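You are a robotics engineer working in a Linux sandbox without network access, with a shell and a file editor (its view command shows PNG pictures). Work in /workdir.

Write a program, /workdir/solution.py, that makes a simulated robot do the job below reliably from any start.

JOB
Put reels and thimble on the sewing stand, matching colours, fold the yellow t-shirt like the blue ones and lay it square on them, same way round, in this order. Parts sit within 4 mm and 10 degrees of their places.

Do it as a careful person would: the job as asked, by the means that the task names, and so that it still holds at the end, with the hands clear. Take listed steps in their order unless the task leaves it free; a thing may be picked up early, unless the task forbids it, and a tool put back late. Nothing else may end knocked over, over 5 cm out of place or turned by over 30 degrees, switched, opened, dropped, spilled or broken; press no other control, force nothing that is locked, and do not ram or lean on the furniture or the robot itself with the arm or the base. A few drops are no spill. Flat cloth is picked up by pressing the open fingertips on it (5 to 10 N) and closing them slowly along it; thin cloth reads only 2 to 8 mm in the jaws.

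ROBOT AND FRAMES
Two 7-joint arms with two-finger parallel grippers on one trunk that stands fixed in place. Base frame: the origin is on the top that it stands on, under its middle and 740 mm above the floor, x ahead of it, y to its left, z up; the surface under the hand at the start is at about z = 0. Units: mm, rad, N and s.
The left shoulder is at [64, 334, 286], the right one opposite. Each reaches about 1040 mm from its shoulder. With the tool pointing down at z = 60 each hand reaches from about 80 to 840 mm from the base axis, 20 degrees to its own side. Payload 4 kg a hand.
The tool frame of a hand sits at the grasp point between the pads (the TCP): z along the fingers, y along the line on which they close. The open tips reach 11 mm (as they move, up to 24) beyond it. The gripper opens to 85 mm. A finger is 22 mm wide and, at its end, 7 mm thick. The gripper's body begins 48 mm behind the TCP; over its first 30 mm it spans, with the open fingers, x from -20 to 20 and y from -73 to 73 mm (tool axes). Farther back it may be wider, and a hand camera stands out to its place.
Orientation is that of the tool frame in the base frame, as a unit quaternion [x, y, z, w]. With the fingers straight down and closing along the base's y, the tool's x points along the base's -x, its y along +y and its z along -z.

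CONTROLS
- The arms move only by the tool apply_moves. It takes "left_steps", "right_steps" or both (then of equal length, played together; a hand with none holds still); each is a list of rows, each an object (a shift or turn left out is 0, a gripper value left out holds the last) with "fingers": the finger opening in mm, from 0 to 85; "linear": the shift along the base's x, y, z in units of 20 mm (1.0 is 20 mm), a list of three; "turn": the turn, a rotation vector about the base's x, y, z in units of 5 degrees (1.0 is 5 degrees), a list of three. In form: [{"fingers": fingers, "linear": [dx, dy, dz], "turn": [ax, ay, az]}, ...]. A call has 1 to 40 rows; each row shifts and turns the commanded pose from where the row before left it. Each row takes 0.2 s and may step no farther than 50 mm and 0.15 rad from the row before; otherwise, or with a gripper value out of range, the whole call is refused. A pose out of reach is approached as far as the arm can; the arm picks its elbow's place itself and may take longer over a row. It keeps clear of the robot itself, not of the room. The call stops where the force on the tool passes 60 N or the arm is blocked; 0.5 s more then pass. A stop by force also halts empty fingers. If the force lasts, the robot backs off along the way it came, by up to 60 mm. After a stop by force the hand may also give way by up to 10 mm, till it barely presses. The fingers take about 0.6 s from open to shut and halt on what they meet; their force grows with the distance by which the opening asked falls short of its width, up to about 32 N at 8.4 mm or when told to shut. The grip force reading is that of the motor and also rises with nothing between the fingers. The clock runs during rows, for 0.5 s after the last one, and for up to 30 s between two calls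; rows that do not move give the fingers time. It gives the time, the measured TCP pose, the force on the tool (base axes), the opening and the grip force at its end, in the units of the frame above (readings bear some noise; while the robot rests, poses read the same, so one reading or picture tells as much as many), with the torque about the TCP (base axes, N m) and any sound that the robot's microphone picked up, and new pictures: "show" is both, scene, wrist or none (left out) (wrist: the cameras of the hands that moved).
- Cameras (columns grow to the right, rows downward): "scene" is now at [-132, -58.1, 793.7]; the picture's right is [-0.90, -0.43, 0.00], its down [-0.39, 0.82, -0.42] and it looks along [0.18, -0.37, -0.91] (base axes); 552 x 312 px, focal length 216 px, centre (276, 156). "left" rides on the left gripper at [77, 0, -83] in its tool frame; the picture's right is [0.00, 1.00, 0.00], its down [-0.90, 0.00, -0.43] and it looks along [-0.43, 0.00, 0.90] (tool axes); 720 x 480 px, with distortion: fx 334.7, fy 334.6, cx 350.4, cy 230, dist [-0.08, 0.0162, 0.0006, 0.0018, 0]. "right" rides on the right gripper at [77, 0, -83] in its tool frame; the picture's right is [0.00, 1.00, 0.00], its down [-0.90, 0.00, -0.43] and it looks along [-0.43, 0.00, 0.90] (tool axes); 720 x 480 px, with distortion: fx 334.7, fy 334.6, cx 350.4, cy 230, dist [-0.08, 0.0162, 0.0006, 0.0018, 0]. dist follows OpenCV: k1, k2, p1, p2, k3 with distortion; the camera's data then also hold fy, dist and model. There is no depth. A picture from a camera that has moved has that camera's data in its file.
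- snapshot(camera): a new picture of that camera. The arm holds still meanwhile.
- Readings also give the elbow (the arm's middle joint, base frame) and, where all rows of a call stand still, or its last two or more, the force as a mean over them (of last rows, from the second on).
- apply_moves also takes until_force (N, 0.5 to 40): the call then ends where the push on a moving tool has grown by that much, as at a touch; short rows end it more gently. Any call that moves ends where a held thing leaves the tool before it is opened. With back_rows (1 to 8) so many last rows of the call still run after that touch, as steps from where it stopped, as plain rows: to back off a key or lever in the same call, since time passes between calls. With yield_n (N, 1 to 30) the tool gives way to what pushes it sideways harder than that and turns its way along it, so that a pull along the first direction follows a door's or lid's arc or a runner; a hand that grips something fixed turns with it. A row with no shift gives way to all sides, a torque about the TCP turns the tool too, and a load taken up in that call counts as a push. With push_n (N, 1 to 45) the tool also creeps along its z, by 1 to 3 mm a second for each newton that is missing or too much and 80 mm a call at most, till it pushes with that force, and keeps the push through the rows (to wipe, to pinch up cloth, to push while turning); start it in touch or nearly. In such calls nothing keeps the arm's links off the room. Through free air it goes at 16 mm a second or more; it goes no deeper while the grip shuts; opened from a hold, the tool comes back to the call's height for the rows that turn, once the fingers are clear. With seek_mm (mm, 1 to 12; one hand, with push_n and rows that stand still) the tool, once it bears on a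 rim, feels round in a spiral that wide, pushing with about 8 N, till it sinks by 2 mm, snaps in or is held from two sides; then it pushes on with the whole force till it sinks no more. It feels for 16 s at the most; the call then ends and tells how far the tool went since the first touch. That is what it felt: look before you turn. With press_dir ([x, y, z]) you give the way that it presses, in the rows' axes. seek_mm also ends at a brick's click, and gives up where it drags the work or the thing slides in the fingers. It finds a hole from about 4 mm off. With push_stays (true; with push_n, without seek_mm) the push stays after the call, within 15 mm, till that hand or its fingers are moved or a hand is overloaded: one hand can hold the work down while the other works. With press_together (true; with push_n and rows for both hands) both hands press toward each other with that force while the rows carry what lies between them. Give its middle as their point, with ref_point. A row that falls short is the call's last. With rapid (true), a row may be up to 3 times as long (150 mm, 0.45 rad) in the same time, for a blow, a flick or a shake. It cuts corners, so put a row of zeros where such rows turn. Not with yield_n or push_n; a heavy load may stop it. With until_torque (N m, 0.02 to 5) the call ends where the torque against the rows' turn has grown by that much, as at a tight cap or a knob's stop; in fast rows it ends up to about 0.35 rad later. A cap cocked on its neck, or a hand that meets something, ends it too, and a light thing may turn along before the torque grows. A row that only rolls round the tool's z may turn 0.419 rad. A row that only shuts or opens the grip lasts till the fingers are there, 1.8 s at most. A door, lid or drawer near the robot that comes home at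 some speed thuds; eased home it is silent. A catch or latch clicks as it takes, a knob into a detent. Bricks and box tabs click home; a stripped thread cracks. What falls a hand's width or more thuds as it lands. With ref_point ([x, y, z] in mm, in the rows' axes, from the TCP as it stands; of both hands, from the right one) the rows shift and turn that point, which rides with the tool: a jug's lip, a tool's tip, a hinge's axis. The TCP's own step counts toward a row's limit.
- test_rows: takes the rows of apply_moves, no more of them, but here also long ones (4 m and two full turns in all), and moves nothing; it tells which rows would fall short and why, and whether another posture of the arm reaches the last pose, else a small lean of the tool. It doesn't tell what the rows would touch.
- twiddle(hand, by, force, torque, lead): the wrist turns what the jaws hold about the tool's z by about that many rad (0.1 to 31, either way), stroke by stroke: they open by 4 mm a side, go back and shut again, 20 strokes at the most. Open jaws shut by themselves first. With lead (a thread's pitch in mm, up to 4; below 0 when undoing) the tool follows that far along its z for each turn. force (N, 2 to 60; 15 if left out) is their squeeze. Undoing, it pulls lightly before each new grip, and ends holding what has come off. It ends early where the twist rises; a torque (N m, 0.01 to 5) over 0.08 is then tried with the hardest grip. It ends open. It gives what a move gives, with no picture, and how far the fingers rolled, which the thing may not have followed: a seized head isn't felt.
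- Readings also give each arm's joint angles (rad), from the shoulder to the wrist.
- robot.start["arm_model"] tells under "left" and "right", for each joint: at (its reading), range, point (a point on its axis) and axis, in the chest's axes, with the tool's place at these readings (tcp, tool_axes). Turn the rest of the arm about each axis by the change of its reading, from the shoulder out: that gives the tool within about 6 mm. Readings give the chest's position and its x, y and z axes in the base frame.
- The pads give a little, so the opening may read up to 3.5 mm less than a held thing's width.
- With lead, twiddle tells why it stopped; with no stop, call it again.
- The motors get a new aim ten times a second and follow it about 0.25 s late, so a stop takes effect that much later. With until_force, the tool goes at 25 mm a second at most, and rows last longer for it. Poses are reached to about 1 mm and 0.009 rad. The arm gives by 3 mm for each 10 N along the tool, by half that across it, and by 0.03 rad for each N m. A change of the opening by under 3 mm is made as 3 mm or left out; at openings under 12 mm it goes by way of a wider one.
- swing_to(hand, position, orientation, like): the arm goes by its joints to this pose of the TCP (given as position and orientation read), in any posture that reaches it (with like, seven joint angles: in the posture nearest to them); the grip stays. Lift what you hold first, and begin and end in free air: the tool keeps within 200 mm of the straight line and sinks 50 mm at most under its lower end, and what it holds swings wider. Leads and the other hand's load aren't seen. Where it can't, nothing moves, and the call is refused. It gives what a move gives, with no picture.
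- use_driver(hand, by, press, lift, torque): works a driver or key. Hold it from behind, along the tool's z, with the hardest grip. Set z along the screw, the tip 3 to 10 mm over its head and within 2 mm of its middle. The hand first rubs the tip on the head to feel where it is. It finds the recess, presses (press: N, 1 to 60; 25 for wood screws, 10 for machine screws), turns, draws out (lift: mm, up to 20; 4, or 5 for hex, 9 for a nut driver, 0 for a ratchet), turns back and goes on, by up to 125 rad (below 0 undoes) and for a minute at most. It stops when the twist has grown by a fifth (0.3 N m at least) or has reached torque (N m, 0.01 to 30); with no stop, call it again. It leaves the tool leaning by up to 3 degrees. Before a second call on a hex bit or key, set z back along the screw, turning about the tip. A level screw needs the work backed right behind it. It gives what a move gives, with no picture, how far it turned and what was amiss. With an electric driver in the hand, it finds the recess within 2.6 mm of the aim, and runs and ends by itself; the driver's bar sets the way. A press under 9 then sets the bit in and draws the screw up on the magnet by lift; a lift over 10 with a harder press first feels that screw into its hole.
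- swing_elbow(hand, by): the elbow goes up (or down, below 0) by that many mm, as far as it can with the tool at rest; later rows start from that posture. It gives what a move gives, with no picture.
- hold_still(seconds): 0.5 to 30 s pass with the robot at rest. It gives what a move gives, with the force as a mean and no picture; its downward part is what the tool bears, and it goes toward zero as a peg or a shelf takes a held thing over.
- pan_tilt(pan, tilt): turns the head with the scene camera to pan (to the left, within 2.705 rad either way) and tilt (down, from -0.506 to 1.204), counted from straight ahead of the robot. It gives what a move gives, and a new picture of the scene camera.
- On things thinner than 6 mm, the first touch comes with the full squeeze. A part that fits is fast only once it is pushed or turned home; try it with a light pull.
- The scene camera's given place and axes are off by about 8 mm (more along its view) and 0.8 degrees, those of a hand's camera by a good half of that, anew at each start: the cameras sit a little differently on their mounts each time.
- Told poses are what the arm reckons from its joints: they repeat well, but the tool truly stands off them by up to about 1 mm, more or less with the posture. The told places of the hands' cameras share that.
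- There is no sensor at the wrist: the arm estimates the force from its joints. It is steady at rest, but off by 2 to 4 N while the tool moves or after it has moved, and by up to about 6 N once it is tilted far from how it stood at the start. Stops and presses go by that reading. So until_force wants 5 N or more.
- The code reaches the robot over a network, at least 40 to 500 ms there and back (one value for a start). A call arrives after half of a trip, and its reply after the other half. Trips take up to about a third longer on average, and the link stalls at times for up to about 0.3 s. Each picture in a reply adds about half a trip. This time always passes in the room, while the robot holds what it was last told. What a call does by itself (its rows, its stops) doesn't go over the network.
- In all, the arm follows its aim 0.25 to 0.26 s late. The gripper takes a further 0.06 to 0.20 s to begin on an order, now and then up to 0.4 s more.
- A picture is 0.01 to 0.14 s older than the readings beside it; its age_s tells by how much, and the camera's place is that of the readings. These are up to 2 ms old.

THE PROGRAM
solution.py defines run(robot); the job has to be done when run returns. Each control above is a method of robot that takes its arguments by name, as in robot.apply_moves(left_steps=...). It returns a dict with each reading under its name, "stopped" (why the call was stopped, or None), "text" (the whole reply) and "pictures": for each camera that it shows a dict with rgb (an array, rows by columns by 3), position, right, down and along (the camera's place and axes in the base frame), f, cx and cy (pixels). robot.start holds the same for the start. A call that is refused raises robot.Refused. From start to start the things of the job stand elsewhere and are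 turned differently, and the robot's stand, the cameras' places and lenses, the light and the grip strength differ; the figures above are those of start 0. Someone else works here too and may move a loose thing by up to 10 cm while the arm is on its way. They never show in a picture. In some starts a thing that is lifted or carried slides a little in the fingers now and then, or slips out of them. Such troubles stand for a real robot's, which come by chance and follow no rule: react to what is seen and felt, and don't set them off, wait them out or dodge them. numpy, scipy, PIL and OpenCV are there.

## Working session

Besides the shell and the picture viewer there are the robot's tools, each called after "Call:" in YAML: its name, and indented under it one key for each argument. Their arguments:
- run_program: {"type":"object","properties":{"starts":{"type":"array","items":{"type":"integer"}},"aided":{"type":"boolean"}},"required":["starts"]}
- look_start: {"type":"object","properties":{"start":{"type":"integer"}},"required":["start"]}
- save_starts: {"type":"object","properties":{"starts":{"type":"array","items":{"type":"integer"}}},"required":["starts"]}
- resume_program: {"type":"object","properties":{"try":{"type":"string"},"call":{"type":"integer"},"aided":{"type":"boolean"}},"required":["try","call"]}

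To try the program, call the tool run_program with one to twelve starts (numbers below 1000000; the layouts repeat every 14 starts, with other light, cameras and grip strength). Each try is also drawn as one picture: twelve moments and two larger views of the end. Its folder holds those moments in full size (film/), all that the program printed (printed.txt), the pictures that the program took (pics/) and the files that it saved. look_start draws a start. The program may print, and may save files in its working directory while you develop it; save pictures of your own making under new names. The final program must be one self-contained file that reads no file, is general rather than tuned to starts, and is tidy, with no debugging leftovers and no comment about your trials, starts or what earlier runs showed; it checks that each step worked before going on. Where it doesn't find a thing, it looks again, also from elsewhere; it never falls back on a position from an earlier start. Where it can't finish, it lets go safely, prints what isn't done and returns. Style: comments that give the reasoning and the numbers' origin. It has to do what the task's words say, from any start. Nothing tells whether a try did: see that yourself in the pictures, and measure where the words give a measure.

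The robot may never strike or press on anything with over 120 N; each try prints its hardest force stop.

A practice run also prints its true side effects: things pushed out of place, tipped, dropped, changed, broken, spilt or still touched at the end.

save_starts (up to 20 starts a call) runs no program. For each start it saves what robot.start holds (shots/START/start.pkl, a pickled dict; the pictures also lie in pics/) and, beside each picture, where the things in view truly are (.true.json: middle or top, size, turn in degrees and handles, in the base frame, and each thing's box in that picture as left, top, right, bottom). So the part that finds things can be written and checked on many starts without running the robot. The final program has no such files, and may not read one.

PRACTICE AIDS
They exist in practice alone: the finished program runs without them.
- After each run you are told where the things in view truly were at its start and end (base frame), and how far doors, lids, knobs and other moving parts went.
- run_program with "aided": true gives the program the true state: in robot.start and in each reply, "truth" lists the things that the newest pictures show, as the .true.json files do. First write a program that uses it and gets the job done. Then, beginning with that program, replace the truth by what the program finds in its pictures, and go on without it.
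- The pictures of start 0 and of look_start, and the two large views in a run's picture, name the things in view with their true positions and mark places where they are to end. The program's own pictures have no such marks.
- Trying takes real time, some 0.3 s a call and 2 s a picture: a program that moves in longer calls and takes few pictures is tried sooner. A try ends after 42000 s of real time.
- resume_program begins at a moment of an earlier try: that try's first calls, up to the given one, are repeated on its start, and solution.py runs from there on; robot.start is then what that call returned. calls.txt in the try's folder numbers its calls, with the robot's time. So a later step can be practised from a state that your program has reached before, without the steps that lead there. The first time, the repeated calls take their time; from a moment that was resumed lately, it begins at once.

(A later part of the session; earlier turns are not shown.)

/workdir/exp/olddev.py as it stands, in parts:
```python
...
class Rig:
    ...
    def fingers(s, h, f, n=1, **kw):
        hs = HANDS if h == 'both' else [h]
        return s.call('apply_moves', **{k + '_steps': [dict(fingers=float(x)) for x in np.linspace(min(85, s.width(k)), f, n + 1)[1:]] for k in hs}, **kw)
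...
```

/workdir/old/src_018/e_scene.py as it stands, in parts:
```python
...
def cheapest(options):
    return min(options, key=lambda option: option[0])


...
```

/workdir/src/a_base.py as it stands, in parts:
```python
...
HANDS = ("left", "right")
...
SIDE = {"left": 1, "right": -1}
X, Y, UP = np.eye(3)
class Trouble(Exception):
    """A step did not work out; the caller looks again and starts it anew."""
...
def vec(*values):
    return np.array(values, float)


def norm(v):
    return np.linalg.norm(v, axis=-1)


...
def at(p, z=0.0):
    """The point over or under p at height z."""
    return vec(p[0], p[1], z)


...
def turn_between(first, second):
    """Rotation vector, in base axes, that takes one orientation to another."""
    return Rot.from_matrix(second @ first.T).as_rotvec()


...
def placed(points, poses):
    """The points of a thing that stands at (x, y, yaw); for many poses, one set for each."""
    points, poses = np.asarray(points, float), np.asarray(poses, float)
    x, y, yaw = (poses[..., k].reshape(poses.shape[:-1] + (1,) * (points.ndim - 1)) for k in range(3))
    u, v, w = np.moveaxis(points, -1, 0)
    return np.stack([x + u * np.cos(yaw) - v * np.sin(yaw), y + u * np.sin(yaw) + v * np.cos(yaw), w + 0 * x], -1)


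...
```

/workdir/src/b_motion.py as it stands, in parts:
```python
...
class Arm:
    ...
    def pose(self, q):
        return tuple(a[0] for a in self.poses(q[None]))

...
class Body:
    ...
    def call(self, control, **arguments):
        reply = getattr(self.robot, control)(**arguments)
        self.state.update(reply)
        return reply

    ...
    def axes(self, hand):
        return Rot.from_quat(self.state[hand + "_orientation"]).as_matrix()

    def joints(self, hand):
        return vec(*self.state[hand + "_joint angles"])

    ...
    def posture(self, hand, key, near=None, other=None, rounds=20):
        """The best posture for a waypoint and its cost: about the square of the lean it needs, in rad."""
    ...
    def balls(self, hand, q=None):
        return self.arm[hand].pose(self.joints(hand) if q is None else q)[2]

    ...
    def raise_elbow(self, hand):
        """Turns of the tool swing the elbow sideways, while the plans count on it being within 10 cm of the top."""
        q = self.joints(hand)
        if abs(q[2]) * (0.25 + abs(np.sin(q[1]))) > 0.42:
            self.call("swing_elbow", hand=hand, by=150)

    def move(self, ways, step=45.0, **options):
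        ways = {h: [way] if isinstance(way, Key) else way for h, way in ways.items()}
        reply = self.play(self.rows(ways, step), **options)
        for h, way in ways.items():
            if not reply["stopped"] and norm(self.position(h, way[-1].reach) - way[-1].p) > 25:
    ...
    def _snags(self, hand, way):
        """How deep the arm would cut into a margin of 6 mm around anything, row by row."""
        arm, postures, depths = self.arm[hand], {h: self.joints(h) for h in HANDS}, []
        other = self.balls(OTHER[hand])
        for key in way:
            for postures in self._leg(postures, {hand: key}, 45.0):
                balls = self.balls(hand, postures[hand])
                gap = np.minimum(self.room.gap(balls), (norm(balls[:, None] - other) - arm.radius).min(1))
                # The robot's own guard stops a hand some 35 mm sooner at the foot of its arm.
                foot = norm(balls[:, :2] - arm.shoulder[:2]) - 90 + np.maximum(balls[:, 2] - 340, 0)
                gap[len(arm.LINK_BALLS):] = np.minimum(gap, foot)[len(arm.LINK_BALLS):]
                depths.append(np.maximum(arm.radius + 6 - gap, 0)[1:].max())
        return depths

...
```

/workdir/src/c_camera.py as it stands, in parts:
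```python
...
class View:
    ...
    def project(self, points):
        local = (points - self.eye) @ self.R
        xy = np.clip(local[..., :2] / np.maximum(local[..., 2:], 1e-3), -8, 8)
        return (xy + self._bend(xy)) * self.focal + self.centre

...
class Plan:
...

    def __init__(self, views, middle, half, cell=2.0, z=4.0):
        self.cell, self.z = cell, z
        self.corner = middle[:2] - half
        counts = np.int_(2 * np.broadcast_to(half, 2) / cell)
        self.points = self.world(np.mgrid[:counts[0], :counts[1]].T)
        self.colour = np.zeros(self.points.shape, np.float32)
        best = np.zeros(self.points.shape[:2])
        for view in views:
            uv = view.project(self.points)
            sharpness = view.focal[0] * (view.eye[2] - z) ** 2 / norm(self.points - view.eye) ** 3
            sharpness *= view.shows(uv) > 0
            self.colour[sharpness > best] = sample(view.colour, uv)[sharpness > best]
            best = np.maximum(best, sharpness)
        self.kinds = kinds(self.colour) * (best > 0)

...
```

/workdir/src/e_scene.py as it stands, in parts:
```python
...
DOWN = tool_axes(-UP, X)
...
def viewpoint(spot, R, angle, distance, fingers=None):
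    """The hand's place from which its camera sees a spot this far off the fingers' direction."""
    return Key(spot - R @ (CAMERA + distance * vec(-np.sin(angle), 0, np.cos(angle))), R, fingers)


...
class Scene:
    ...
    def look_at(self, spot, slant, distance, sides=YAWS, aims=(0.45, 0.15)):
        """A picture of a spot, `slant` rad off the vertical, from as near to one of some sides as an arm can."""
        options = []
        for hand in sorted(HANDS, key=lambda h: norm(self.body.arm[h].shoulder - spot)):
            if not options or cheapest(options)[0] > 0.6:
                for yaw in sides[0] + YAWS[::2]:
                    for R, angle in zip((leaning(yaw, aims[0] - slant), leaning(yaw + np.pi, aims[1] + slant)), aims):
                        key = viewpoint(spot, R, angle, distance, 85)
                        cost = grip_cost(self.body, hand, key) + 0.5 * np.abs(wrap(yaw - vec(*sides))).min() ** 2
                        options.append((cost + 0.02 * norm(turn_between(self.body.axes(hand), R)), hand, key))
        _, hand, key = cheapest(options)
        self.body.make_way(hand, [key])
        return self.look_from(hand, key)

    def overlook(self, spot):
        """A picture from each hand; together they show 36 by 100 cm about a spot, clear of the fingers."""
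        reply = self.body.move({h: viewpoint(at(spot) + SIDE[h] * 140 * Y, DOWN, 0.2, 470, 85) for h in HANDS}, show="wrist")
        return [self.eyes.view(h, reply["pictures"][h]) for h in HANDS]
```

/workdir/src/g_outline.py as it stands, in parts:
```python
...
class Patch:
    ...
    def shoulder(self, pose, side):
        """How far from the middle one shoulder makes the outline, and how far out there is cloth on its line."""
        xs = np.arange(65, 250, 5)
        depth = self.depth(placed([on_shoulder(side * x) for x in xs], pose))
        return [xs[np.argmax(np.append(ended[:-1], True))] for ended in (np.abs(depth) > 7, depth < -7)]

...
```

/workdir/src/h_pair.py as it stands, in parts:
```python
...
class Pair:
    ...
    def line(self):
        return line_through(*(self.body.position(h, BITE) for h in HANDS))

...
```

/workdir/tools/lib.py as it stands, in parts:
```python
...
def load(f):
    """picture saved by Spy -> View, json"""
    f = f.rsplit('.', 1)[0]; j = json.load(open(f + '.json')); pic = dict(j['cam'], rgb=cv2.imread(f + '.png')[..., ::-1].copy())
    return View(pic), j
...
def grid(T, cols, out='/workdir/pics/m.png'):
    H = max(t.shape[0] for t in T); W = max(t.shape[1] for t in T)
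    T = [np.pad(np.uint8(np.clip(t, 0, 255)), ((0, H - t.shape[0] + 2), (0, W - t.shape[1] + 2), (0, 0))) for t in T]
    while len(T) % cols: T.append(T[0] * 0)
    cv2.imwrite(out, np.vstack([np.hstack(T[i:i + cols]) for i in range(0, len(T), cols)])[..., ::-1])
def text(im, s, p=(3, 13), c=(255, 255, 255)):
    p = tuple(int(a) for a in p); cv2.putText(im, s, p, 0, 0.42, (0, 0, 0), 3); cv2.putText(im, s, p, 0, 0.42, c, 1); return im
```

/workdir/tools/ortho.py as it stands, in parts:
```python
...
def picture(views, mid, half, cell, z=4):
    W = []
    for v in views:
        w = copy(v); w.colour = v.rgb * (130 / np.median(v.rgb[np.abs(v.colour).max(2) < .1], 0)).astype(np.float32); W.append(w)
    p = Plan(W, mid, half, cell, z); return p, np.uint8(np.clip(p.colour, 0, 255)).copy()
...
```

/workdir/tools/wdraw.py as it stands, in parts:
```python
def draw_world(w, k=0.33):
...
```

```bash
cd /workdir; cat tools/dryc.py tools/fake.py tools/wdraw.py tools/world.py tools/lib.py tools/ortho.py tools/ends.py tools/cset.py; cat /tmp/c3.py /tmp/c5.py
```

```text
"""dry run of the cloth moves with a made-up shirt"""
exec(open('/workdir/tools/lib.py').read()); exec(open('/workdir/tools/fake.py').read()); exec(open('/workdir/tools/wdraw.py').read())
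W = pickle.load(open('/workdir/tools/worlds.pkl', 'rb')); T = []
if not os.environ.get('LOG'): log = lambda *a: None
PRM.update(eval(os.environ.get('PRM', '{}')))
class P2:
    def __init__(s, views, middle, kind, *a): s.points = END[0] + ring(3)
    def depth(s, p): return p[:, 0] * 0 + 40
Patch = P2; END = [0]
FULL = np.vstack([top_edge(245, 245), [(160, -171, 0), (155, -209, 0), (-155, -209, 0), (-160, -171, 0)]])
for arg in sys.argv[1:]:
    s, v = map(int, arg.split(':')); w = W[s]; f = Fake(s); t0 = time.time()
    rp = f.reply; f.reply = lambda text='': dict(rp(text), pictures={} if os.environ.get('LOG') == '2' else {h: None for h in HANDS})
    sc = Scene.__new__(Scene); b = sc.body = Body(f); sc.eyes = Eyes.__new__(Eyes); sc.eyes.view = lambda *a: None
    sc.table = tb = Table.__new__(Table); tb.edges, tb.walls, tb.middle = w['edges'], w['walls'], at(w['edges'].mean(0))
    b.room.low, b.room.high = tb.walls; b.room.things = dict(w['things']); f.room = b.room
    b.room.things['stand'] = [(*w['things']['stand'][0][:2], 72, 90)]
    sc.survey(); f.t = 0; f.bad = []
    if os.environ.get('LOG'):
        cl = b.call
        def call(c, **k):
            r = cl(c, **k); who = [x.name for x in traceback.extract_stack() if x.name not in ('call', 'play', 'move', 'shift', 'grip', 'travel', 'raise_elbow')][-1]
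            print(c[:5], who, len(k.get('left_steps', k.get('right_steps', []))), round(f.t), *[f'{np.int_(b.position(h)).tolist()} {np.round(b.joints(h), 1).tolist()}'.replace(', ', ',') for h in HANDS], r['text'][6:].replace('\n', ' ')); return r
        b.call = call
    F = Folding(sc); F.pile = w['pile'].copy()
    if s == 13: F.pile = vec(*placed((0, -207, 0), F.pile)[:2], F.pile[2] + np.pi)
    F.note_pile(); heap = F.roughly('shirt'); im, px = draw_world(dict(w, things=b.room.things))
    def poly(P, c): cv2.polylines(im, [np.int32([px(p) for p in P])], True, c)
    LAY = []; lay = F.pair.lay; F.pair.lay = lambda r, L: (LAY.append(L), lay(r, L))
    tr = F.trail
    def trail(hand, length): END[0] = F.lane - SIDE[hand] * (20 if length < 400 else 220) * Y; return tr(hand, length)
    F.trail = trail
    def stage(n):
        print(' ', n, round(f.t), *f.bad, end=';'); f.bad = []
    print(arg, end='')
    try:
        sc.look_at(at(placed((0, -103, 0), F.pile), 42), 0, 400, aims=(.2, .2)); sc.overlook(heap); F.find_lane(); poly([F.lane + 230 * Y, F.lane - 230 * Y], (0, 0, 0)); END[0] = heap
        h = F.grab(P2(0, 0, 0)); stage('grab'); F.spread(h); stage('spread')
        L = LAY[-1]; u = unit(at(L[-1] - L[0])); sd = (1, -1)[v % 2]; vv = np.cross(UP, u) * sd; m = at(L[-1]); cut = 0.8 * (L[-2][2] - 25)
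        poly([m + 255 * vv, m - 255 * vv, m - 110 * vv - (280 - cut) * u, m + 90 * vv - (220 - cut) * u], (255, 255, 0))
        pose = vec(*(m - (175 - cut) * u + 150 * vv)[:2], bearing(-0.69 * u + 0.72 * vv) - np.pi / 2)
        for name, face, reaches, hem, col in (('lay1', (1, -1)[v // 2], (sd * 170, -sd * 120), -85, (0, 255, 255)), ('lay2', 1, (-125, 125), -17, (255, 0, 255))):
            sc.overlook(F.spot); F.halve(pose, face, reaches, hem); stage(name)
            L = LAY[-1]; u = unit(at(L[-1] - L[3])); pose = vec(*(at(L[-1]) + 42 * u)[:2], bearing(u) - np.pi / 2); poly(placed(FULL, pose), col)
        sc.overlook(F.spot); F.finish(pose, 209); stage('finish'); L = LAY[-1]
        for h, c in zip(HANDS, ((255, 0, 0), (0, 255, 0))): cv2.circle(im, px(ends(L[-1], h)), 4, c, -1)
    except Trouble as e: stage('TROUBLE ' + str(e))
    print(' cpu', round(time.time() - t0)); T.append(text(im[:, 60:], arg))
grid(T, 5 if len(T) != 12 else 4)
"""Offline kinematic stand-in for the robot (min-norm IK with clamping); exec after the src files."""
class Fake:
    class Refused(Exception): pass
    def __init__(s, start, verbose=True):
        s.start = pickle.load(open(f'/workdir/shots/{start}/start.pkl', 'rb')); s.verbose = verbose
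        th = {}
        for c in ('scene', 'left', 'right'):
            for t in json.load(open(f'/workdir/shots/{start}/pics/000_{c}.true.json'))['things']: th[(t['name'], t['centre'][2])] = t
        s.start['truth'] = list(th.values())
        s.arm = {h: Arm(h, s.start['arm_model'][h], vec(*s.start['chest position'])) for h in HANDS}
        s.q = {h: vec(*s.start[h + '_joint angles']) for h in HANDS}; s.w = {h: 85. for h in HANDS}; s.t = 0; s.bad = []; s.room = None
    def reply(s, text=''):
        r = dict(stopped=None, text='time_s' + text, time_s=s.t, pictures={})
        for h in HANDS:
            p, R, _ = s.arm[h].pose(s.q[h])
            r.update({h + '_position': p.tolist(), h + '_orientation': Rot.from_matrix(R).as_quat().tolist(), h + '_joint angles': s.q[h].tolist(),
                      h + '_grip_width': max(s.w[h], 3.), h + '_ft_force': [0, 0, 0]})
        return r
    def track(s, h, p, R):
        a = s.arm[h]; q = s.q[h].copy(); P = np.vstack([np.zeros(7), 1e-5 * np.eye(7)])
        for _ in range(12):
            t, M, _b = a.poses(q + P)
            e = np.hstack([(p - t) / 1000, Rot.from_matrix(R @ M.transpose(0, 2, 1)).as_rotvec() * 0.5])
            if norm(e[0]) < 1e-4: break
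            J = -(e[1:] - e[0]).T / 1e-5
            d = J.T @ np.linalg.solve(J @ J.T + 1e-4 * np.eye(6), e[0])
            lock = (q + d > a.limits[:, 1]) & (q >= a.limits[:, 1]) | (q + d < a.limits[:, 0]) & (q <= a.limits[:, 0])
            J[:, lock] = 0; d = J.T @ np.linalg.solve(J @ J.T + 1e-4 * np.eye(6), e[0])
            q = np.clip(q + np.clip(d, -.3, .3), *a.limits.T)
        dq = np.abs(q - s.q[h]).max(); s.q[h] = q
        return norm(e[0, :3]) * 1000, norm(e[0, 3:]) * 2, dq
    def apply_moves(s, left_steps=None, right_steps=None, **kw):
        rows = {h: r for h, r in zip(HANDS, (left_steps, right_steps)) if r}
        cmd = {h: s.arm[h].pose(s.q[h])[:2] for h in rows}; text = ''; gap = 1e9; wgap = 1e9; jump = 0
        for i in range(len(next(iter(rows.values())))):
            dt = 0.2
            for h, r in rows.items():
                d = vec(*r[i].get('linear', (0, 0, 0))) * 20; w = np.radians(vec(*r[i].get('turn', (0, 0, 0))) * 5); k = 3 if kw.get('rapid') else 1
                assert norm(d) <= 50 * k and norm(w) <= .15 * k and len(r) <= 40
                s.w[h] = r[i].get('fingers', s.w[h])
                cmd[h] = cmd[h][0] + d, Rot.from_rotvec(w).as_matrix() @ cmd[h][1]
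                ep, er, dq = s.track(h, *cmd[h]); dt = max(dt, dq / 0.8); jump = max(jump, dq)
                if (ep > 3 or er > .03) and 'SHORT' not in text: text += f'\nSHORT {h} row {i} {ep:.0f}mm {er:.2f}rad q={np.round(s.q[h], 2).tolist()}'
            s.t += dt
            B = [s.arm[h].pose(s.q[h])[2] for h in HANDS]; rad = s.arm['left'].radius
            G = norm(B[0][:, None] - B[1]) - rad[:, None] - rad
            if G.min() < gap: gap = G.min(); gw = '%d/%d' % np.unravel_index(G.argmin(), G.shape)
            for h, b in zip(HANDS, B) if s.room else ():
                G = (np.minimum(s.room.gap(b), b[:, 2]) - rad)[1:-2]
                if G.min() < wgap: wgap = G.min(); ww = f'{h[0]}{G.argmin() + 1}@' + ','.join(str(int(a)) for a in b[G.argmin() + 1])
        if gap < 0: text += f'\nARMS {gap:.0f} {gw}'
        if wgap < 0: text += f'\nROOM {wgap:.0f} {ww}'
        if jump > .6: text += f'\nJUMP {jump:.1f}'
        if text: s.bad.append(text.replace('\n', ' '))
        s.t += .6; r = s.reply(text)
        if 'until_force' in kw: r['stopped'] = 'the force on the tool changed by as much as was asked'
        return r
    def hold_still(s, **k): return s.reply()
    def pan_tilt(s, **k): return s.reply()
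    def snapshot(s, **k): return dict(stopped=None, text='taken', pictures={})
    def swing_elbow(s, hand, by):
        p, R, _ = s.arm[hand].pose(s.q[hand]); s.q[hand] = s.arm[hand].elbow_up(p, R); s.track(hand, p, R); s.t += 1.5; return s.reply()
    def swing_to(s, hand, position, orientation, like):
        s.q[hand] = vec(*like); s.track(hand, vec(*position), Rot.from_quat(orientation).as_matrix()); s.t += 5; return s.reply()
def draw_world(w, k=0.33):
    im = np.full((int(1400 * k), int(1100 * k), 3), 40, np.uint8)
    y1 = w['edges'][1][1] + 80
    def px(p): return (int((p[0] + 380) * k), int((y1 - p[1]) * k))
    cv2.rectangle(im, px(w['edges'][0] - 25), px(w['edges'][1] + 25), (150, 110, 60), -1)
    cv2.rectangle(im, px(w['edges'][0]), px(w['edges'][1]), (130, 130, 130), -1)
    cv2.rectangle(im, px(w['walls'][0]), px(w['walls'][1]), (255, 0, 0), 1)
    col = dict(leaflet=(240, 240, 240), pile=(40, 60, 200), shirt=(220, 200, 0), stand=(90, 40, 20), sewing=(90, 40, 20))
    for n, L in w['things'].items():
        for x, y, r, h in L: cv2.circle(im, px((x, y)), int(r * k), col[n], -1)
    for x, y, r in ((0, 0, 35), (35, 0, 45), (60, 330, 55), (60, -330, 55)): cv2.circle(im, px((x, y)), int(r * k), (0, 0, 0), -1)
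    return im, px
"""adds layouts to worlds.pkl from a try's survey pictures"""
import sys; A = sys.argv[1:]
exec(open('/workdir/tools/ortho.py').read().split("if __name__")[0]); W = pickle.load(open('/workdir/tools/worlds.pkl', 'rb'))
for d in A:
    R = replay('/workdir/runs/' + d); V = [getview(r) for r in R[:7]]; tb = Table(V); sc = Scene.__new__(Scene); sc.table = tb; sc.body = R[0][4].body; room = sc.body.room
    lf = find_leaflet(V, tb); rows = ((25, 30, 75), (75, 35, 170), (150, 50, 270))
    room.things['leaflet'] = [(*placed((along, back, 0), lf)[:2], radius, height) for back, radius, height in rows for along in range(-180, 181, 45)]
    for v in V: v.cover(placed(LEAFLET_BULK, lf))
    sc.note_cloth(V[3:]); st = find_stand(V[3:], tb); room.things['stand'] = [(*st.middle[:2], 64, 60)]
    t = R[6][3]['truth']['folded blue t-shirt']; g = [r for r in R if r[2] == 'pile'][0]
    pile = Patch([getview(g)], vec(*t['centre']), BLUE, 38, 260).match(FOLDED, 4)[0]
    W[int(d.split('start')[1]) % 14] = dict(edges=tb.edges, walls=tb.walls, things=dict(room.things), pile=pile); print(d, pile, t, st.middle)
pickle.dump(W, open('/workdir/tools/worlds.pkl', 'wb'))
import glob, sys
for _f in sorted(glob.glob('/workdir/src/[a-z]_*.py')): exec(compile(open(_f).read(), _f, 'exec'))
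def load(f):
    """picture saved by Spy -> View, json"""
    f = f.rsplit('.', 1)[0]; j = json.load(open(f + '.json')); pic = dict(j['cam'], rgb=cv2.imread(f + '.png')[..., ::-1].copy())
    return View(pic), j
def tool(st, h): return vec(*st[h + '_position']), Rot.from_quat(st[h + '_orientation']).as_matrix()
def grid(T, cols, out='/workdir/pics/m.png'):
    H = max(t.shape[0] for t in T); W = max(t.shape[1] for t in T)
    T = [np.pad(np.uint8(np.clip(t, 0, 255)), ((0, H - t.shape[0] + 2), (0, W - t.shape[1] + 2), (0, 0))) for t in T]
    while len(T) % cols: T.append(T[0] * 0)
    cv2.imwrite(out, np.vstack([np.hstack(T[i:i + cols]) for i in range(0, len(T), cols)])[..., ::-1])
def text(im, s, p=(3, 13), c=(255, 255, 255)):
    p = tuple(int(a) for a in p); cv2.putText(im, s, p, 0, 0.42, (0, 0, 0), 3); cv2.putText(im, s, p, 0, 0.42, c, 1); return im
"""ortho.py run tags [starts] : rows = tries, columns = stages, top-down views"""
exec(open('/workdir/tools/lib.py').read())
class Rb:
    def __init__(s, st): s.start = dict(st, arm_model=ARM_MODEL); s.start['chest position'] = [0, 0, 285.7]
def replay(d):
    """all pictures of a try as corrected views"""
    out = []; eyes = None
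    for f in sorted(glob.glob(d + '/v*.png')):
        j = json.load(open(f[:-4] + '.json')); _, cam, tag = os.path.basename(f)[:-4].split('_', 2)
        if eyes is None:
            eyes = Eyes.__new__(Eyes); eyes.body = Body(Rb(j['st'])); eyes.lights = {h: [] for h in HANDS}; eyes.leaflet = np.zeros((0, 3)); eyes.fix = {h: np.zeros(6) for h in HANDS}
        out.append((f, cam, tag, j, eyes))
    return out
def getview(rec):
    f, cam, tag, j, eyes = rec; eyes.body.state.update(j['st'])
    if 'fix' in j and cam in HANDS and not os.environ.get('REFIX'): eyes.fix[cam] = vec(*j['fix'][cam]); eyes.lights[cam] = [0] * 9
    return eyes.view(cam, dict(j['cam'], rgb=cv2.imread(f)[..., ::-1].copy()))
def groups(d, tags=None):
    G = []
    for r in replay(d):
        if r[1] == 'scene' or (tags and r[2] not in tags): continue
        if G and G[-1][-1][2] == r[2] and r[3]['call'] - G[-1][-1][3]['call'] <= 1: G[-1].append(r)
        else: G.append([r])
    return G
def picture(views, mid, half, cell, z=4):
    W = []
    for v in views:
        w = copy(v); w.colour = v.rgb * (130 / np.median(v.rgb[np.abs(v.colour).max(2) < .1], 0)).astype(np.float32); W.append(w)
    p = Plan(W, mid, half, cell, z); return p, np.uint8(np.clip(p.colour, 0, 255)).copy()
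def zoom(v, c, parts=(), half=60, k=2, label=''):
    uv = np.int32(np.clip(v.project(c), half, vec(720, 480) - half)); im = np.uint8(np.clip((v.rgb / np.percentile(v.rgb, 90)) ** .8 * 170, 0, 255))[uv[1] - half:uv[1] + half, uv[0] - half:uv[0] + half]
    im = cv2.resize(im, None, fx=k, fy=k, interpolation=cv2.INTER_CUBIC)
    for p in parts:
        for q in ((v.project(part_edges(v, p.name, p.centre[None], p.axis[None])).reshape(-1, 2) - uv + half + .5) * k).astype(int):
            if (q >= 0).all() and (q < len(im)).all(): im[q[1], q[0]] = (0, 255, 255)
    return text(im, label)
if __name__ == '__main__':
    run, tags = sys.argv[1], sys.argv[2].split(','); cell = float(os.environ.get('CELL', 2.2)); rows = []
    ds = [f'/workdir/runs/{run}_start{s}' for s in sys.argv[3:]] or sorted(glob.glob(f'/workdir/runs/{run}_start*'), key=lambda d: int(d.split('start')[1]))
    for d in ds:
        row = []
        for g in groups(d, tags):
            t = g[-1][3]['truth'].get('yellow t-shirt'); V = [getview(r) for r in g]
            p = Plan(V, np.mean([v.ground(vec(350, 200)) for v in V], 0), 450, 6); m = p.patch(p.kinds == YELLOW); mid = (p.points[m].min(0) + p.points[m].max(0)) / 2 if m.any() else p.points.mean((0, 1))
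            p, im = picture(V, mid, vec(*eval(os.environ.get('HALF', '250,270'))), cell, 50 if g[0][2] == 'end' else 4)
            im = im[::-1].copy()
            if t and not os.environ.get('PLAIN'):
                for k, c in zip('0123N', t['own_corners'] + [t['neck']]):
                    u = p.cells(vec(*c)); text(im, k, (u[0] - 4, len(im) - u[1] + 4), (255, 120, 255))
            row.append(text(im, f"{d.split('start')[1]} {g[0][2]} #{g[0][3]['call']}"))
        rows.append(row)
    if os.environ.get('COLS'): grid(sum(rows, []), int(os.environ['COLS']))
    else:
        n = max(map(len, rows)); grid(sum([r + [r[0] * 0] * (n - len(r)) for r in rows if r], []), n)
"""ends.py run starts... : the last fold from above (with the pile's outline) and from the side"""
import sys; A = sys.argv[1:]
exec(open('/workdir/tools/ortho.py').read().split("if __name__")[0]); T = []
for s in A[1:]:
    for r in replay(f'/workdir/runs/{A[0]}_start{s}'):
        if r[2] not in os.environ.get('TAGS', 'end,aside').split(',') or r[1] == 'scene': continue
        v = getview(r); t = r[3]['truth']['folded blue t-shirt']; c = vec(*t['centre'][:2], 55); yaw = np.radians(t['yaw'])
        if r[2] == 'aside': T.append(cv2.resize(zoom(v, c, half=190, k=1, label=s), (380, 380))); continue
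        P = placed(combinations(np.arange(190, -190, -1), np.arange(-190, 190), [58])[:, [1, 0, 2]].reshape(380, 380, 3), (*c[:2], yaw))
        im = np.uint8(np.clip(sample(v.rgb, v.project(P)) * 150 / np.median(v.rgb[np.abs(v.colour).max(2) < .1]), 0, 255))
        cv2.rectangle(im, (190 - 91, 190 - 110), (190 + 91, 190 + 110), (255, 0, 0)); y = r[3]['truth'].get('yellow t-shirt', {})
        T.append(text(im, f"{s} #{r[3]['call']} top {y.get('top_z')}"))
grid(T, int(os.environ.get('COLS', 3)))
"""cache of cloth patches with truth"""
exec(open('/workdir/tools/ortho.py').read().split("if __name__")[0]); S = []
for run in ('010', '015', '018'):
  for d in sorted(glob.glob(f'/workdir/runs/{run}_start*'), key=lambda d: int(d.split('start')[1])):
    R = replay(d)
    for g in groups(d, 'diag,lay1,lay2,flat,half,flap1,flap2'.split(',')):
        t = g[-1][3]['truth'].get('yellow t-shirt')
        if not t or 'neck' not in t: continue
        K = np.array(t['own_corners']); call = g[0][3]['call']
        if run == '018' and d.endswith(('t12', 't8')) and call > 140 and call != 158: continue
        try: p = Patch([getview(r) for r in g], at(K.mean(0)), YELLOW)
        except Trouble: continue
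        S.append(dict(name=f"{run}/{d.split('start')[1]} {g[0][2]} {call}", d=d, call=call, files=[r[0] for r in g], close=[r[0] for r in R if call < r[3]['call'] < call + 6 and r[2] == 'close'][:1], K=K, N=vec(*t['neck']), depths=p.depths, rim=p.rim, corner=p.plan.corner, area=p.area))
pickle.dump(S, open('/workdir/tools/cset.pkl', 'wb')); print(len(S))
exec(open('/workdir/tools/lib.py').read()); S = pickle.load(open('/workdir/tools/cset.pkl', 'rb'))
def mk(s):
    p = Patch.__new__(Patch); p.plan = Plan.__new__(Plan); p.plan.corner, p.plan.cell, p.plan.z = s['corner'], 2.0, 4.0; p.depths, p.rim = s['depths'], s['rim']; return p
half = np.array([(0, 1, 0), (30, 4, 0), (52, 11, 0), (62, 2, 0), (89, -10, 0)], float); T = np.vstack([half[:0:-1] * (-1, 1, 1), half])
IN = np.array([(-51, 5, 0), (51, 5, 0)], float); OUT = np.array([(x, 5, 0) for x in (-69, -15, 15, 69)], float)
def score(p, poses, slack):
    horns = p.depth(placed(IN, poses)).min(-1) - p.depth(placed(OUT, poses)).max(-1)
    return p.fit(T, poses, slack) + 0.05 * np.clip(horns, -2, 6)
rows = []
for s in S:
    p = mk(s)
    poses = np.array([(*q[:2], yaw) for q in p.rim[::len(p.rim) // 300 + 1] for yaw in np.arange(0, 6.28, 0.08)])
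    fits = [climb(lambda q: score(p, q, 4), pose, (6, 6, .08)) for pose in peaks(poses, score(p, poses, 7), 0.05, 25)[:6]]
    good = [f[1] for f in fits if norm(f[0][:2] - s['N'][:2]) < 12]; bad = [f[1] for f in fits if norm(f[0][:2] - s['N'][:2]) >= 12]
    rows.append((s['sc'], s['name'], max(good, default=0), max(bad, default=0))); s['blind'] = max(fits, key=lambda f: f[1])
for r in sorted(rows, reverse=True): print(f'{r[0]:.2f} {r[1]:18s} {r[2]:.2f} {r[3]:.2f}', '*' if r[3] > r[2] and r[3] > .7 else '', end=' | ' if rows.index(r) % 1 else '\n')
pickle.dump(S, open('/workdir/tools/cset.pkl', 'wb'))
exec(open('/workdir/tools/lib.py').read()); out = pickle.load(open('/tmp/necks.pkl', 'rb'))
def ucurve(L, w, cl):
    L = cv2.GaussianBlur(L, (0, 0), 1.0)
    tr = combinations(np.arange(-6, 7, 1.5), np.arange(42, 68, 1.5), np.arange(-12, 13, 3), (57, 61, 65), (2.2, 2.7, 3.3))[:, :, None]; t = np.linspace(-.88, .88, 45)
    x = tr[:, 0] + t * tr[:, 3] + tr[:, 2] * (1 - t * t); y = tr[:, 1] * (np.abs(t) ** tr[:, 4] - 1)
    P = np.stack([x + 90, 20 - y], -1); n = unit(np.gradient(P, axis=1))[..., ::-1] * (-w, w)
    c = sample(L, P); v = np.minimum(sample(L, P + n), sample(L, P - n)) - c; v2 = (sample(L, P + n) + sample(L, P - n)) / 2 - c
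    return np.clip(v, -cl, cl).mean(1).max(), np.clip(v2, -cl, cl).mean(1).max()
res = {}
for name, kind, face, sc, L in out:
    res.setdefault((kind, face), []).append((*ucurve(L, 4, .06), *ucurve(L, 5, .1), name))
for k in sorted(res):
    print(k)
    for j in range(4): print('   ', np.sort(np.int_(np.array([r[j] for r in res[k]]) * 1000)))
    R = sorted(res[k]); print('   ', [r[-1] for r in (R[:4] if k[1] == 1 else R[-3:])])
T = []
for name, kind, face, sc, L in out:
    u = ucurve(L, 4, .06)[0]
    if kind == 'far' and (face == 1 and u < .034 or face != 1 and u > .008): T.append(text(np.uint8(np.clip(np.dstack([cv2.resize(128 + 300 * (L - np.median(L)), None, fx=1.7, fy=1.7)] * 3), 0, 255)), f'{name} {face} {u:.3f} {sc:.2f}'))
grid(T, 5)
```

```bash
cd /workdir; cat src/d_find.py | head -120; COLS=6 CELL=2.1 HALF=250,300 python3 tools/ortho.py 018 diag,lay1,lay2 6 9 13 2 12 3 2>&1 | tail -3
```

```text
# ---------------------------------------------------------------- finding things

def share(views, points, allowed):
    """Which share of each set of points has an allowed kind, over the pictures that show them."""
    hits = seen = 0
    for view in views:
        kind = view.shows(view.project(points))
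        hits, seen = hits + (kind & allowed > 0), seen + (kind > 0)
    return ((hits + 0.004) / (seen + 0.01)).mean(-1)  # a hidden point counts 0.4


def edge_strength(view, curves, in_hand=False):
    """Mean contrast across the edges of each trial; `curves` is trials by edges by points by 3."""
    uv = view.project(curves)
    across = unit(np.gradient(uv, axis=-2))[..., ::-1] * (-1.2, 1.2)
    step = norm(sample(view.colour, uv + across) - sample(view.colour, uv - across))
    return np.where(view.shows(uv) | in_hand, step / (step + 0.4), 0.15).mean((-1, -2))


CLEAR_EDGES = 0.34  # between a part that is there (0.38 and more) and chance edges (0.3 at most)


def peaks(poses, scores, least, apart):
    """The best poses that score enough and lie apart."""
    found = []
    for k in np.argsort(-scores)[:np.count_nonzero(scores > least)]:
        if all(norm(poses[k, :2] - pose[:2]) > apart for pose in found):
            found.append(poses[k])
    return found


def nearest_views(views, point, count=1):
    """The pictures that show most of a spot's surroundings, from nearest."""
    return sorted(views, key=lambda v: norm(v.eye - point) / v.focal[0] / share([v], point + ring(20), ANY) ** 3)[:count]


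class Table:
    """The grey top inside its wooden rim, and how far the room is open beyond it."""

    RIM = 25.0

    def __init__(self, views):
        plan = Plan(views, vec(60, 0), 1400, cell=7.0, z=0.0)
        middle = len(plan.kinds) // 2
        woody = ndimage.binary_dilation(plan.kinds & (WOOD | BROWN))
        self.edges, self.walls = np.zeros((2, 2)), np.zeros((2, 2))
        band = slice(middle - 50, middle + 50)  # the robot's own width is sure to be on the top
        for axis, (wood, seen) in enumerate(((woody, plan.kinds > 0), (woody.T, plan.kinds.T > 0))):
            lines, ends = (wood & seen)[band].sum(0) / (seen[band].sum(0) + 1), []
            for end, way in enumerate((-1, 1)):
                outward = lines[middle::way]
                edge = np.argmax(outward >= min(0.65, outward.max()))
                # Where the floorboards show well beyond the rim, no wall can be nearer.
                floor = plan.cell * np.argmin(np.append(ndimage.maximum_filter1d(outward[edge:], 3) > 0.35, False))
                self.edges[end, axis] = plan.points[middle, middle, axis] + way * (edge + 0.5) * plan.cell
                self.walls[end, axis] = self.edges[end, axis] + way * (floor if floor > 130 else 2 * self.RIM)
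                ends.append(middle + way * edge)
            band = slice(*ends)
        self.middle = at(self.edges.mean(0))

    def inside(self, points):
        """How far within the rim points are."""
        return np.minimum(points[..., :2] - self.edges[0], self.edges[1] - points[..., :2]).min(-1)

    def spots(self, spacing, yaws=(0,), near=None, radius=160, margin=RIM):
        """Poses to try: all over the top, or about a point."""
        low, high = self.edges + vec(-margin, margin)[:, None]
        if near is not None:
            low, high = np.maximum(low, near[:2] - radius), np.minimum(high, near[:2] + radius)
        return combinations(*(np.arange(a, b, spacing) for a, b in zip(low, high)), yaws)


def on_leaflet(*spots):
    """The leaflet is an A3 sheet that leans back by 27 degrees; spots count from the middle of its foot."""
    return np.array([(along, 0.45 * up, 0.89 * up) for along, up in spots])


LEAFLET_PICTURES = on_leaflet((-135, 50), (-98, 30), (-60, 50), (65, 68), (100, 35), (135, 68), (-160, 172), (-110, 172))
LEAFLET_PAPER = on_leaflet((-185, 40), (-175, 110), (-15, 30), (20, 30), (0, 110), (175, 30), (180, 110),
                           (-175, 235), (-67, 225), (68, 225), (100, 283))
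LEAFLET_BULK = np.vstack([on_leaflet((-215, 0), (215, 0), (-215, 305), (215, 305)), [(-215, 195, 0), (215, 195, 0)]])


def find_leaflet(views, table):
    """Where the leaflet stands, from its dark pictures on blank paper, or None."""
    def score(poses):
        return (share(views, placed(LEAFLET_PICTURES, poses), BROWN | DARK | RED | GREEN)
                * share(views, placed(LEAFLET_PAPER, poses), GREY)
                * (table.inside(placed(LEAFLET_BULK, poses)).min(-1) > -60))

    poses = table.spots(28, np.arange(0, 6.28, 0.2))
    facing = norm(placed(-Y, poses) - table.middle) < norm(placed(Y, poses) - table.middle)
    poses = poses[facing]
    fits = [climb(score, pose, (30, 30, 0.2)) for pose in poses[np.argsort(-score(poses))[:8]]]
    pose, value = max(fits, key=lambda fit: fit[1])
    return pose if value > 0.5 else None


PILE_HEIGHT = 42.0                                  # two folded shirts
THREADS = {"red": RED, "green": GREEN, "blue": BLUE, "white": GREY}
DECK, PIN_TOP, POST_TOP = 16.0, 53.0, 62.0          # heights on the stand
STAND_RADIUS, SEAT_RADIUS = 63.6, 18.0
SEATS = ring(43.0, DECK, 4)
STAND_EDGES = np.concatenate([SEATS[:, None] + ring(SEAT_RADIUS, 0, 24), ring(STAND_RADIUS, DECK, 48).reshape(2, 24, 3)])

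Stand = namedtuple("Stand", "middle seats")


def find_stand(views, table, near=None):
    """The stand's middle and its seats by colour, or None."""
    deck = np.vstack([ring(20, DECK, 8), ring(59, DECK, 16)])
    poses = table.spots(7, near=near)
    scores = (share(views, placed(deck, poses), BROWN | WOOD)
              - share(views, placed(ring(82, 6, 16), poses), BROWN | WOOD))
    if scores.max() < 0.35:
        return None
    pose = poses[scores.argmax()]
    view, = nearest_views(views, at(pose))
```

View /workdir/pics/m.png

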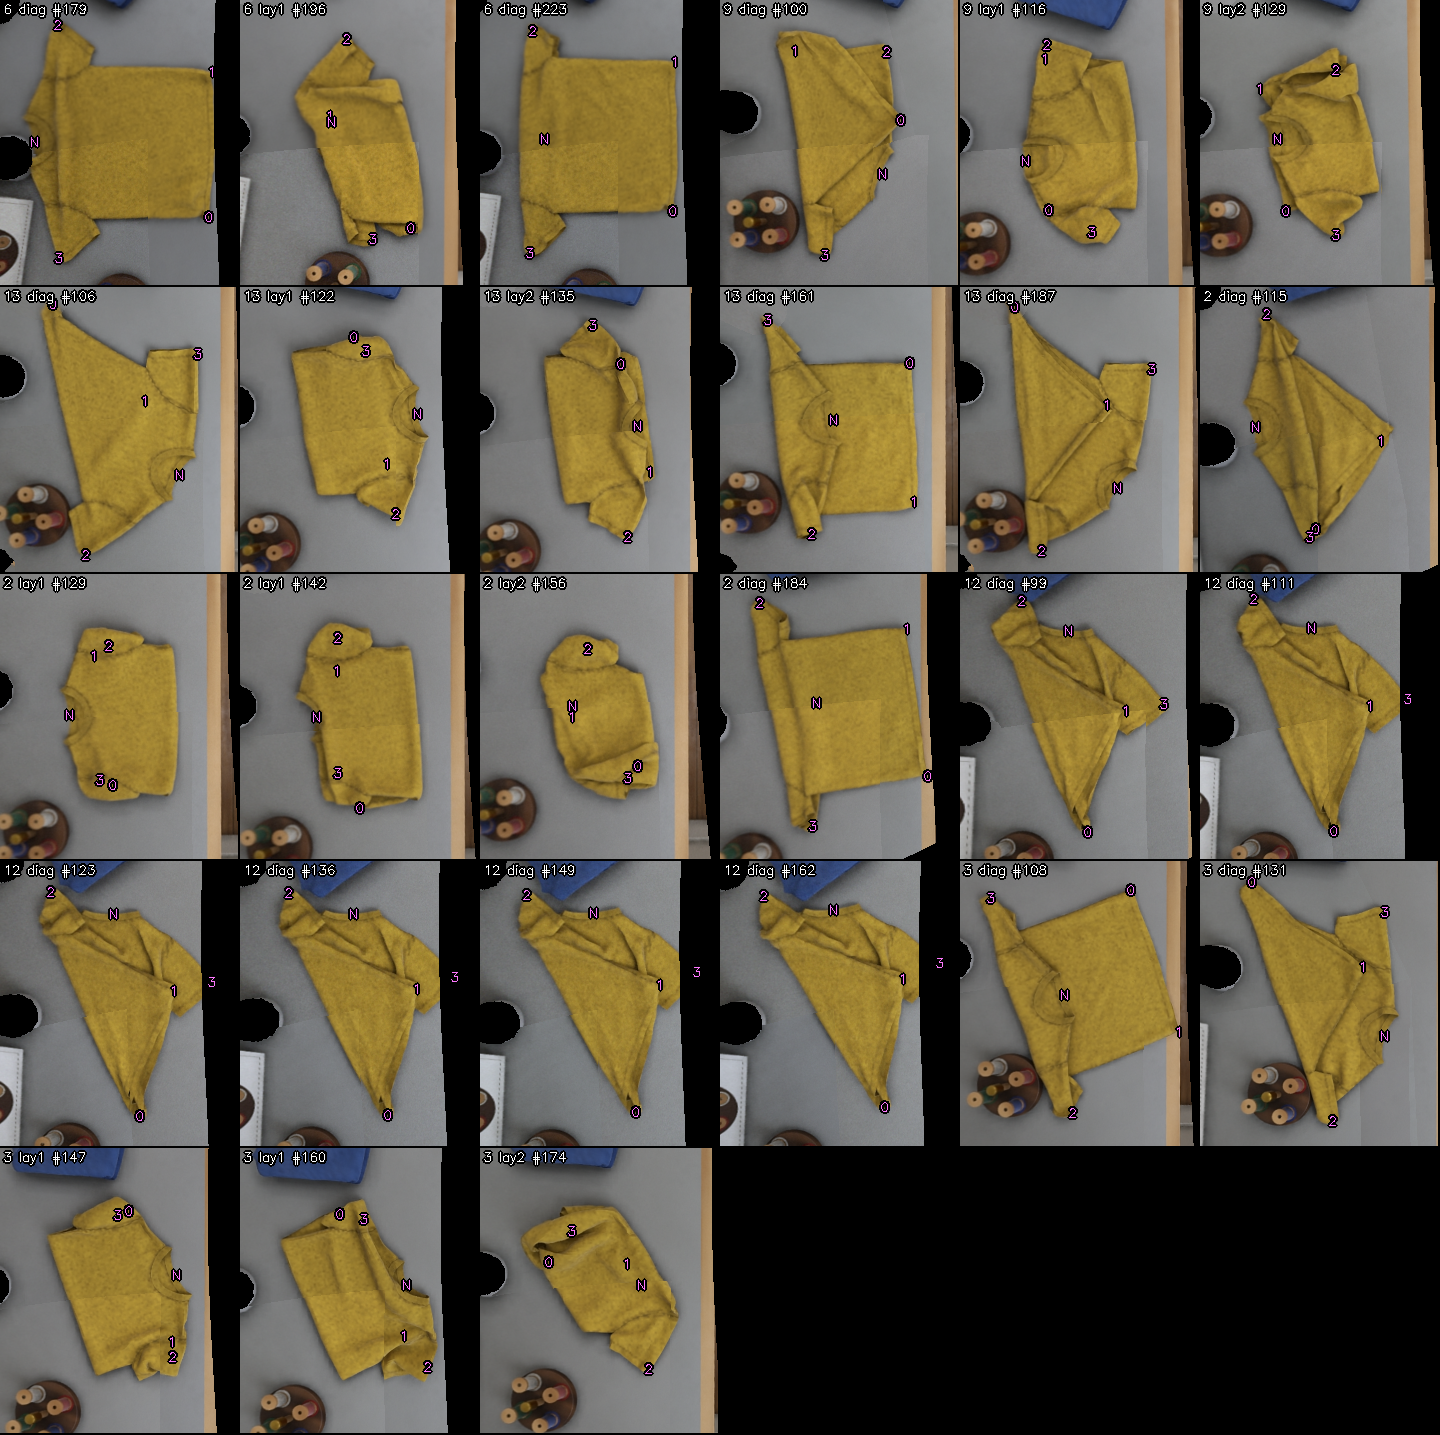

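```bash
cd /workdir; rm -rf old/src_019pre; cp -r src old/src_019pre
python3 - <<'EOF'
import re
def sub(f, a, b):
    s = open(f).read(); assert s.count(a) == 1, (f, a, s.count(a)); open(f, 'w').write(s.replace(a, b))
# (a)
sub('src/b_motion.py', '''                depths.append(np.maximum(arm.radius + 6 - gap, 0)[1:].max())
''', '''                cramped = 0.05 * max(230 - norm(balls[-1, :2] - arm.shoulder[:2]), 0)  # the arm is folded up tight there
                depths.append(np.maximum(arm.radius + 6 - gap, 0)[1:].max() + cramped)
''')
# (b)
sub('src/b_motion.py', '''            self.call("swing_elbow", hand=hand, by=150)
''', '''            self.call("swing_elbow", hand=hand, by=150)
            q = self.joints(hand)
            if q[1] < 0 and abs(q[2]) > 1.2:
                self.jammed.add(hand)
                raise Trouble(f"the {hand} elbow went up on the far side of its shoulder")
''')
# (d), (e)
sub('src/e_scene.py', '''options.append((cost + 0.02 * norm(turn_between(self.body.axes(hand), R)), hand, key))
        _, hand, key = cheapest(options)
''', '''options.append((cost + 0.02 * norm(turn_between(self.body.axes(hand), R)), hand, key, angle))
        _, hand, key, angle = cheapest(options)
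        # Where the hand has to lean, it is placed anew so that the spot stays in the picture.
        key = viewpoint(spot, self.body.arm[hand].pose(self.body.posture(hand, key)[0])[1], angle, distance, 85)
''')
sub('src/e_scene.py', '''show 36 by 100 cm about a spot, clear of the fingers."""
        reply = self.body.move({h: viewpoint(at(spot) + SIDE[h] * 140 * Y, DOWN, 0.2, 470, 85) for h in HANDS}, show="wrist")
''', '''show 48 by 100 cm about a spot, clear of the fingers."""
        keys = {h: viewpoint(at(spot) + SIDE[h] * 140 * Y, DOWN, 0.33, 490, 85) for h in HANDS}
        reply = self.body.move(keys, show="wrist")
''')
sub('src/c_camera.py', '''    def __init__(self, views, middle, half, cell=2.0, z=4.0):
''', '''    BEND = 20.0     # radius with which the shirt hangs over an edge

    def __init__(self, views, middle, half, cell=2.0, z=4.0, brink=np.inf):
''')
sub('src/c_camera.py', '''        for view in views:
            uv = view.project(self.points)
            sharpness = view.focal[0] * (view.eye[2] - z) ** 2 / norm(self.points - view.eye) ** 3
''', '''        # What hangs down beyond x = brink is drawn as if it lay flat.
        over = np.maximum(self.points[..., :1] - brink, 0)
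        angle = np.minimum(over / self.BEND, np.pi / 2)
        normals = np.sin(angle) * X + np.cos(angle) * UP
        surface = self.points + self.BEND * (normals - UP) - over * X - (over - self.BEND * angle) * UP
        for view in views:
            uv, sight = view.project(surface), view.eye - surface
            sharpness = view.focal[0] * np.maximum((sight * normals).sum(-1), 0) ** 2 / norm(sight) ** 3
''')
sub('tools/dryc.py', "    if s == 13: F.pile = vec(*placed((0, -207, 0), F.pile)[:2], F.pile[2] + np.pi)\n", "")
EOF
python3 - <<'EOF'
exec(open('/workdir/tools/lib.py').read()); exec(open('/workdir/tools/wdraw.py').read())
W = pickle.load(open('/workdir/tools/worlds.pkl', 'rb')); T=[]
for s in sorted(W):
    im, px = draw_world(W[s], 0.26); p=W[s]['pile']; cv2.line(im, px(p), px(placed((0,-60,0),p)), (255,255,255),2); T.append(text(im[:, 50:], str(s)+' '+str(int(W[s]['edges'][1,0]))))
grid(T,7)
EOF
```

```text
(no output)
```

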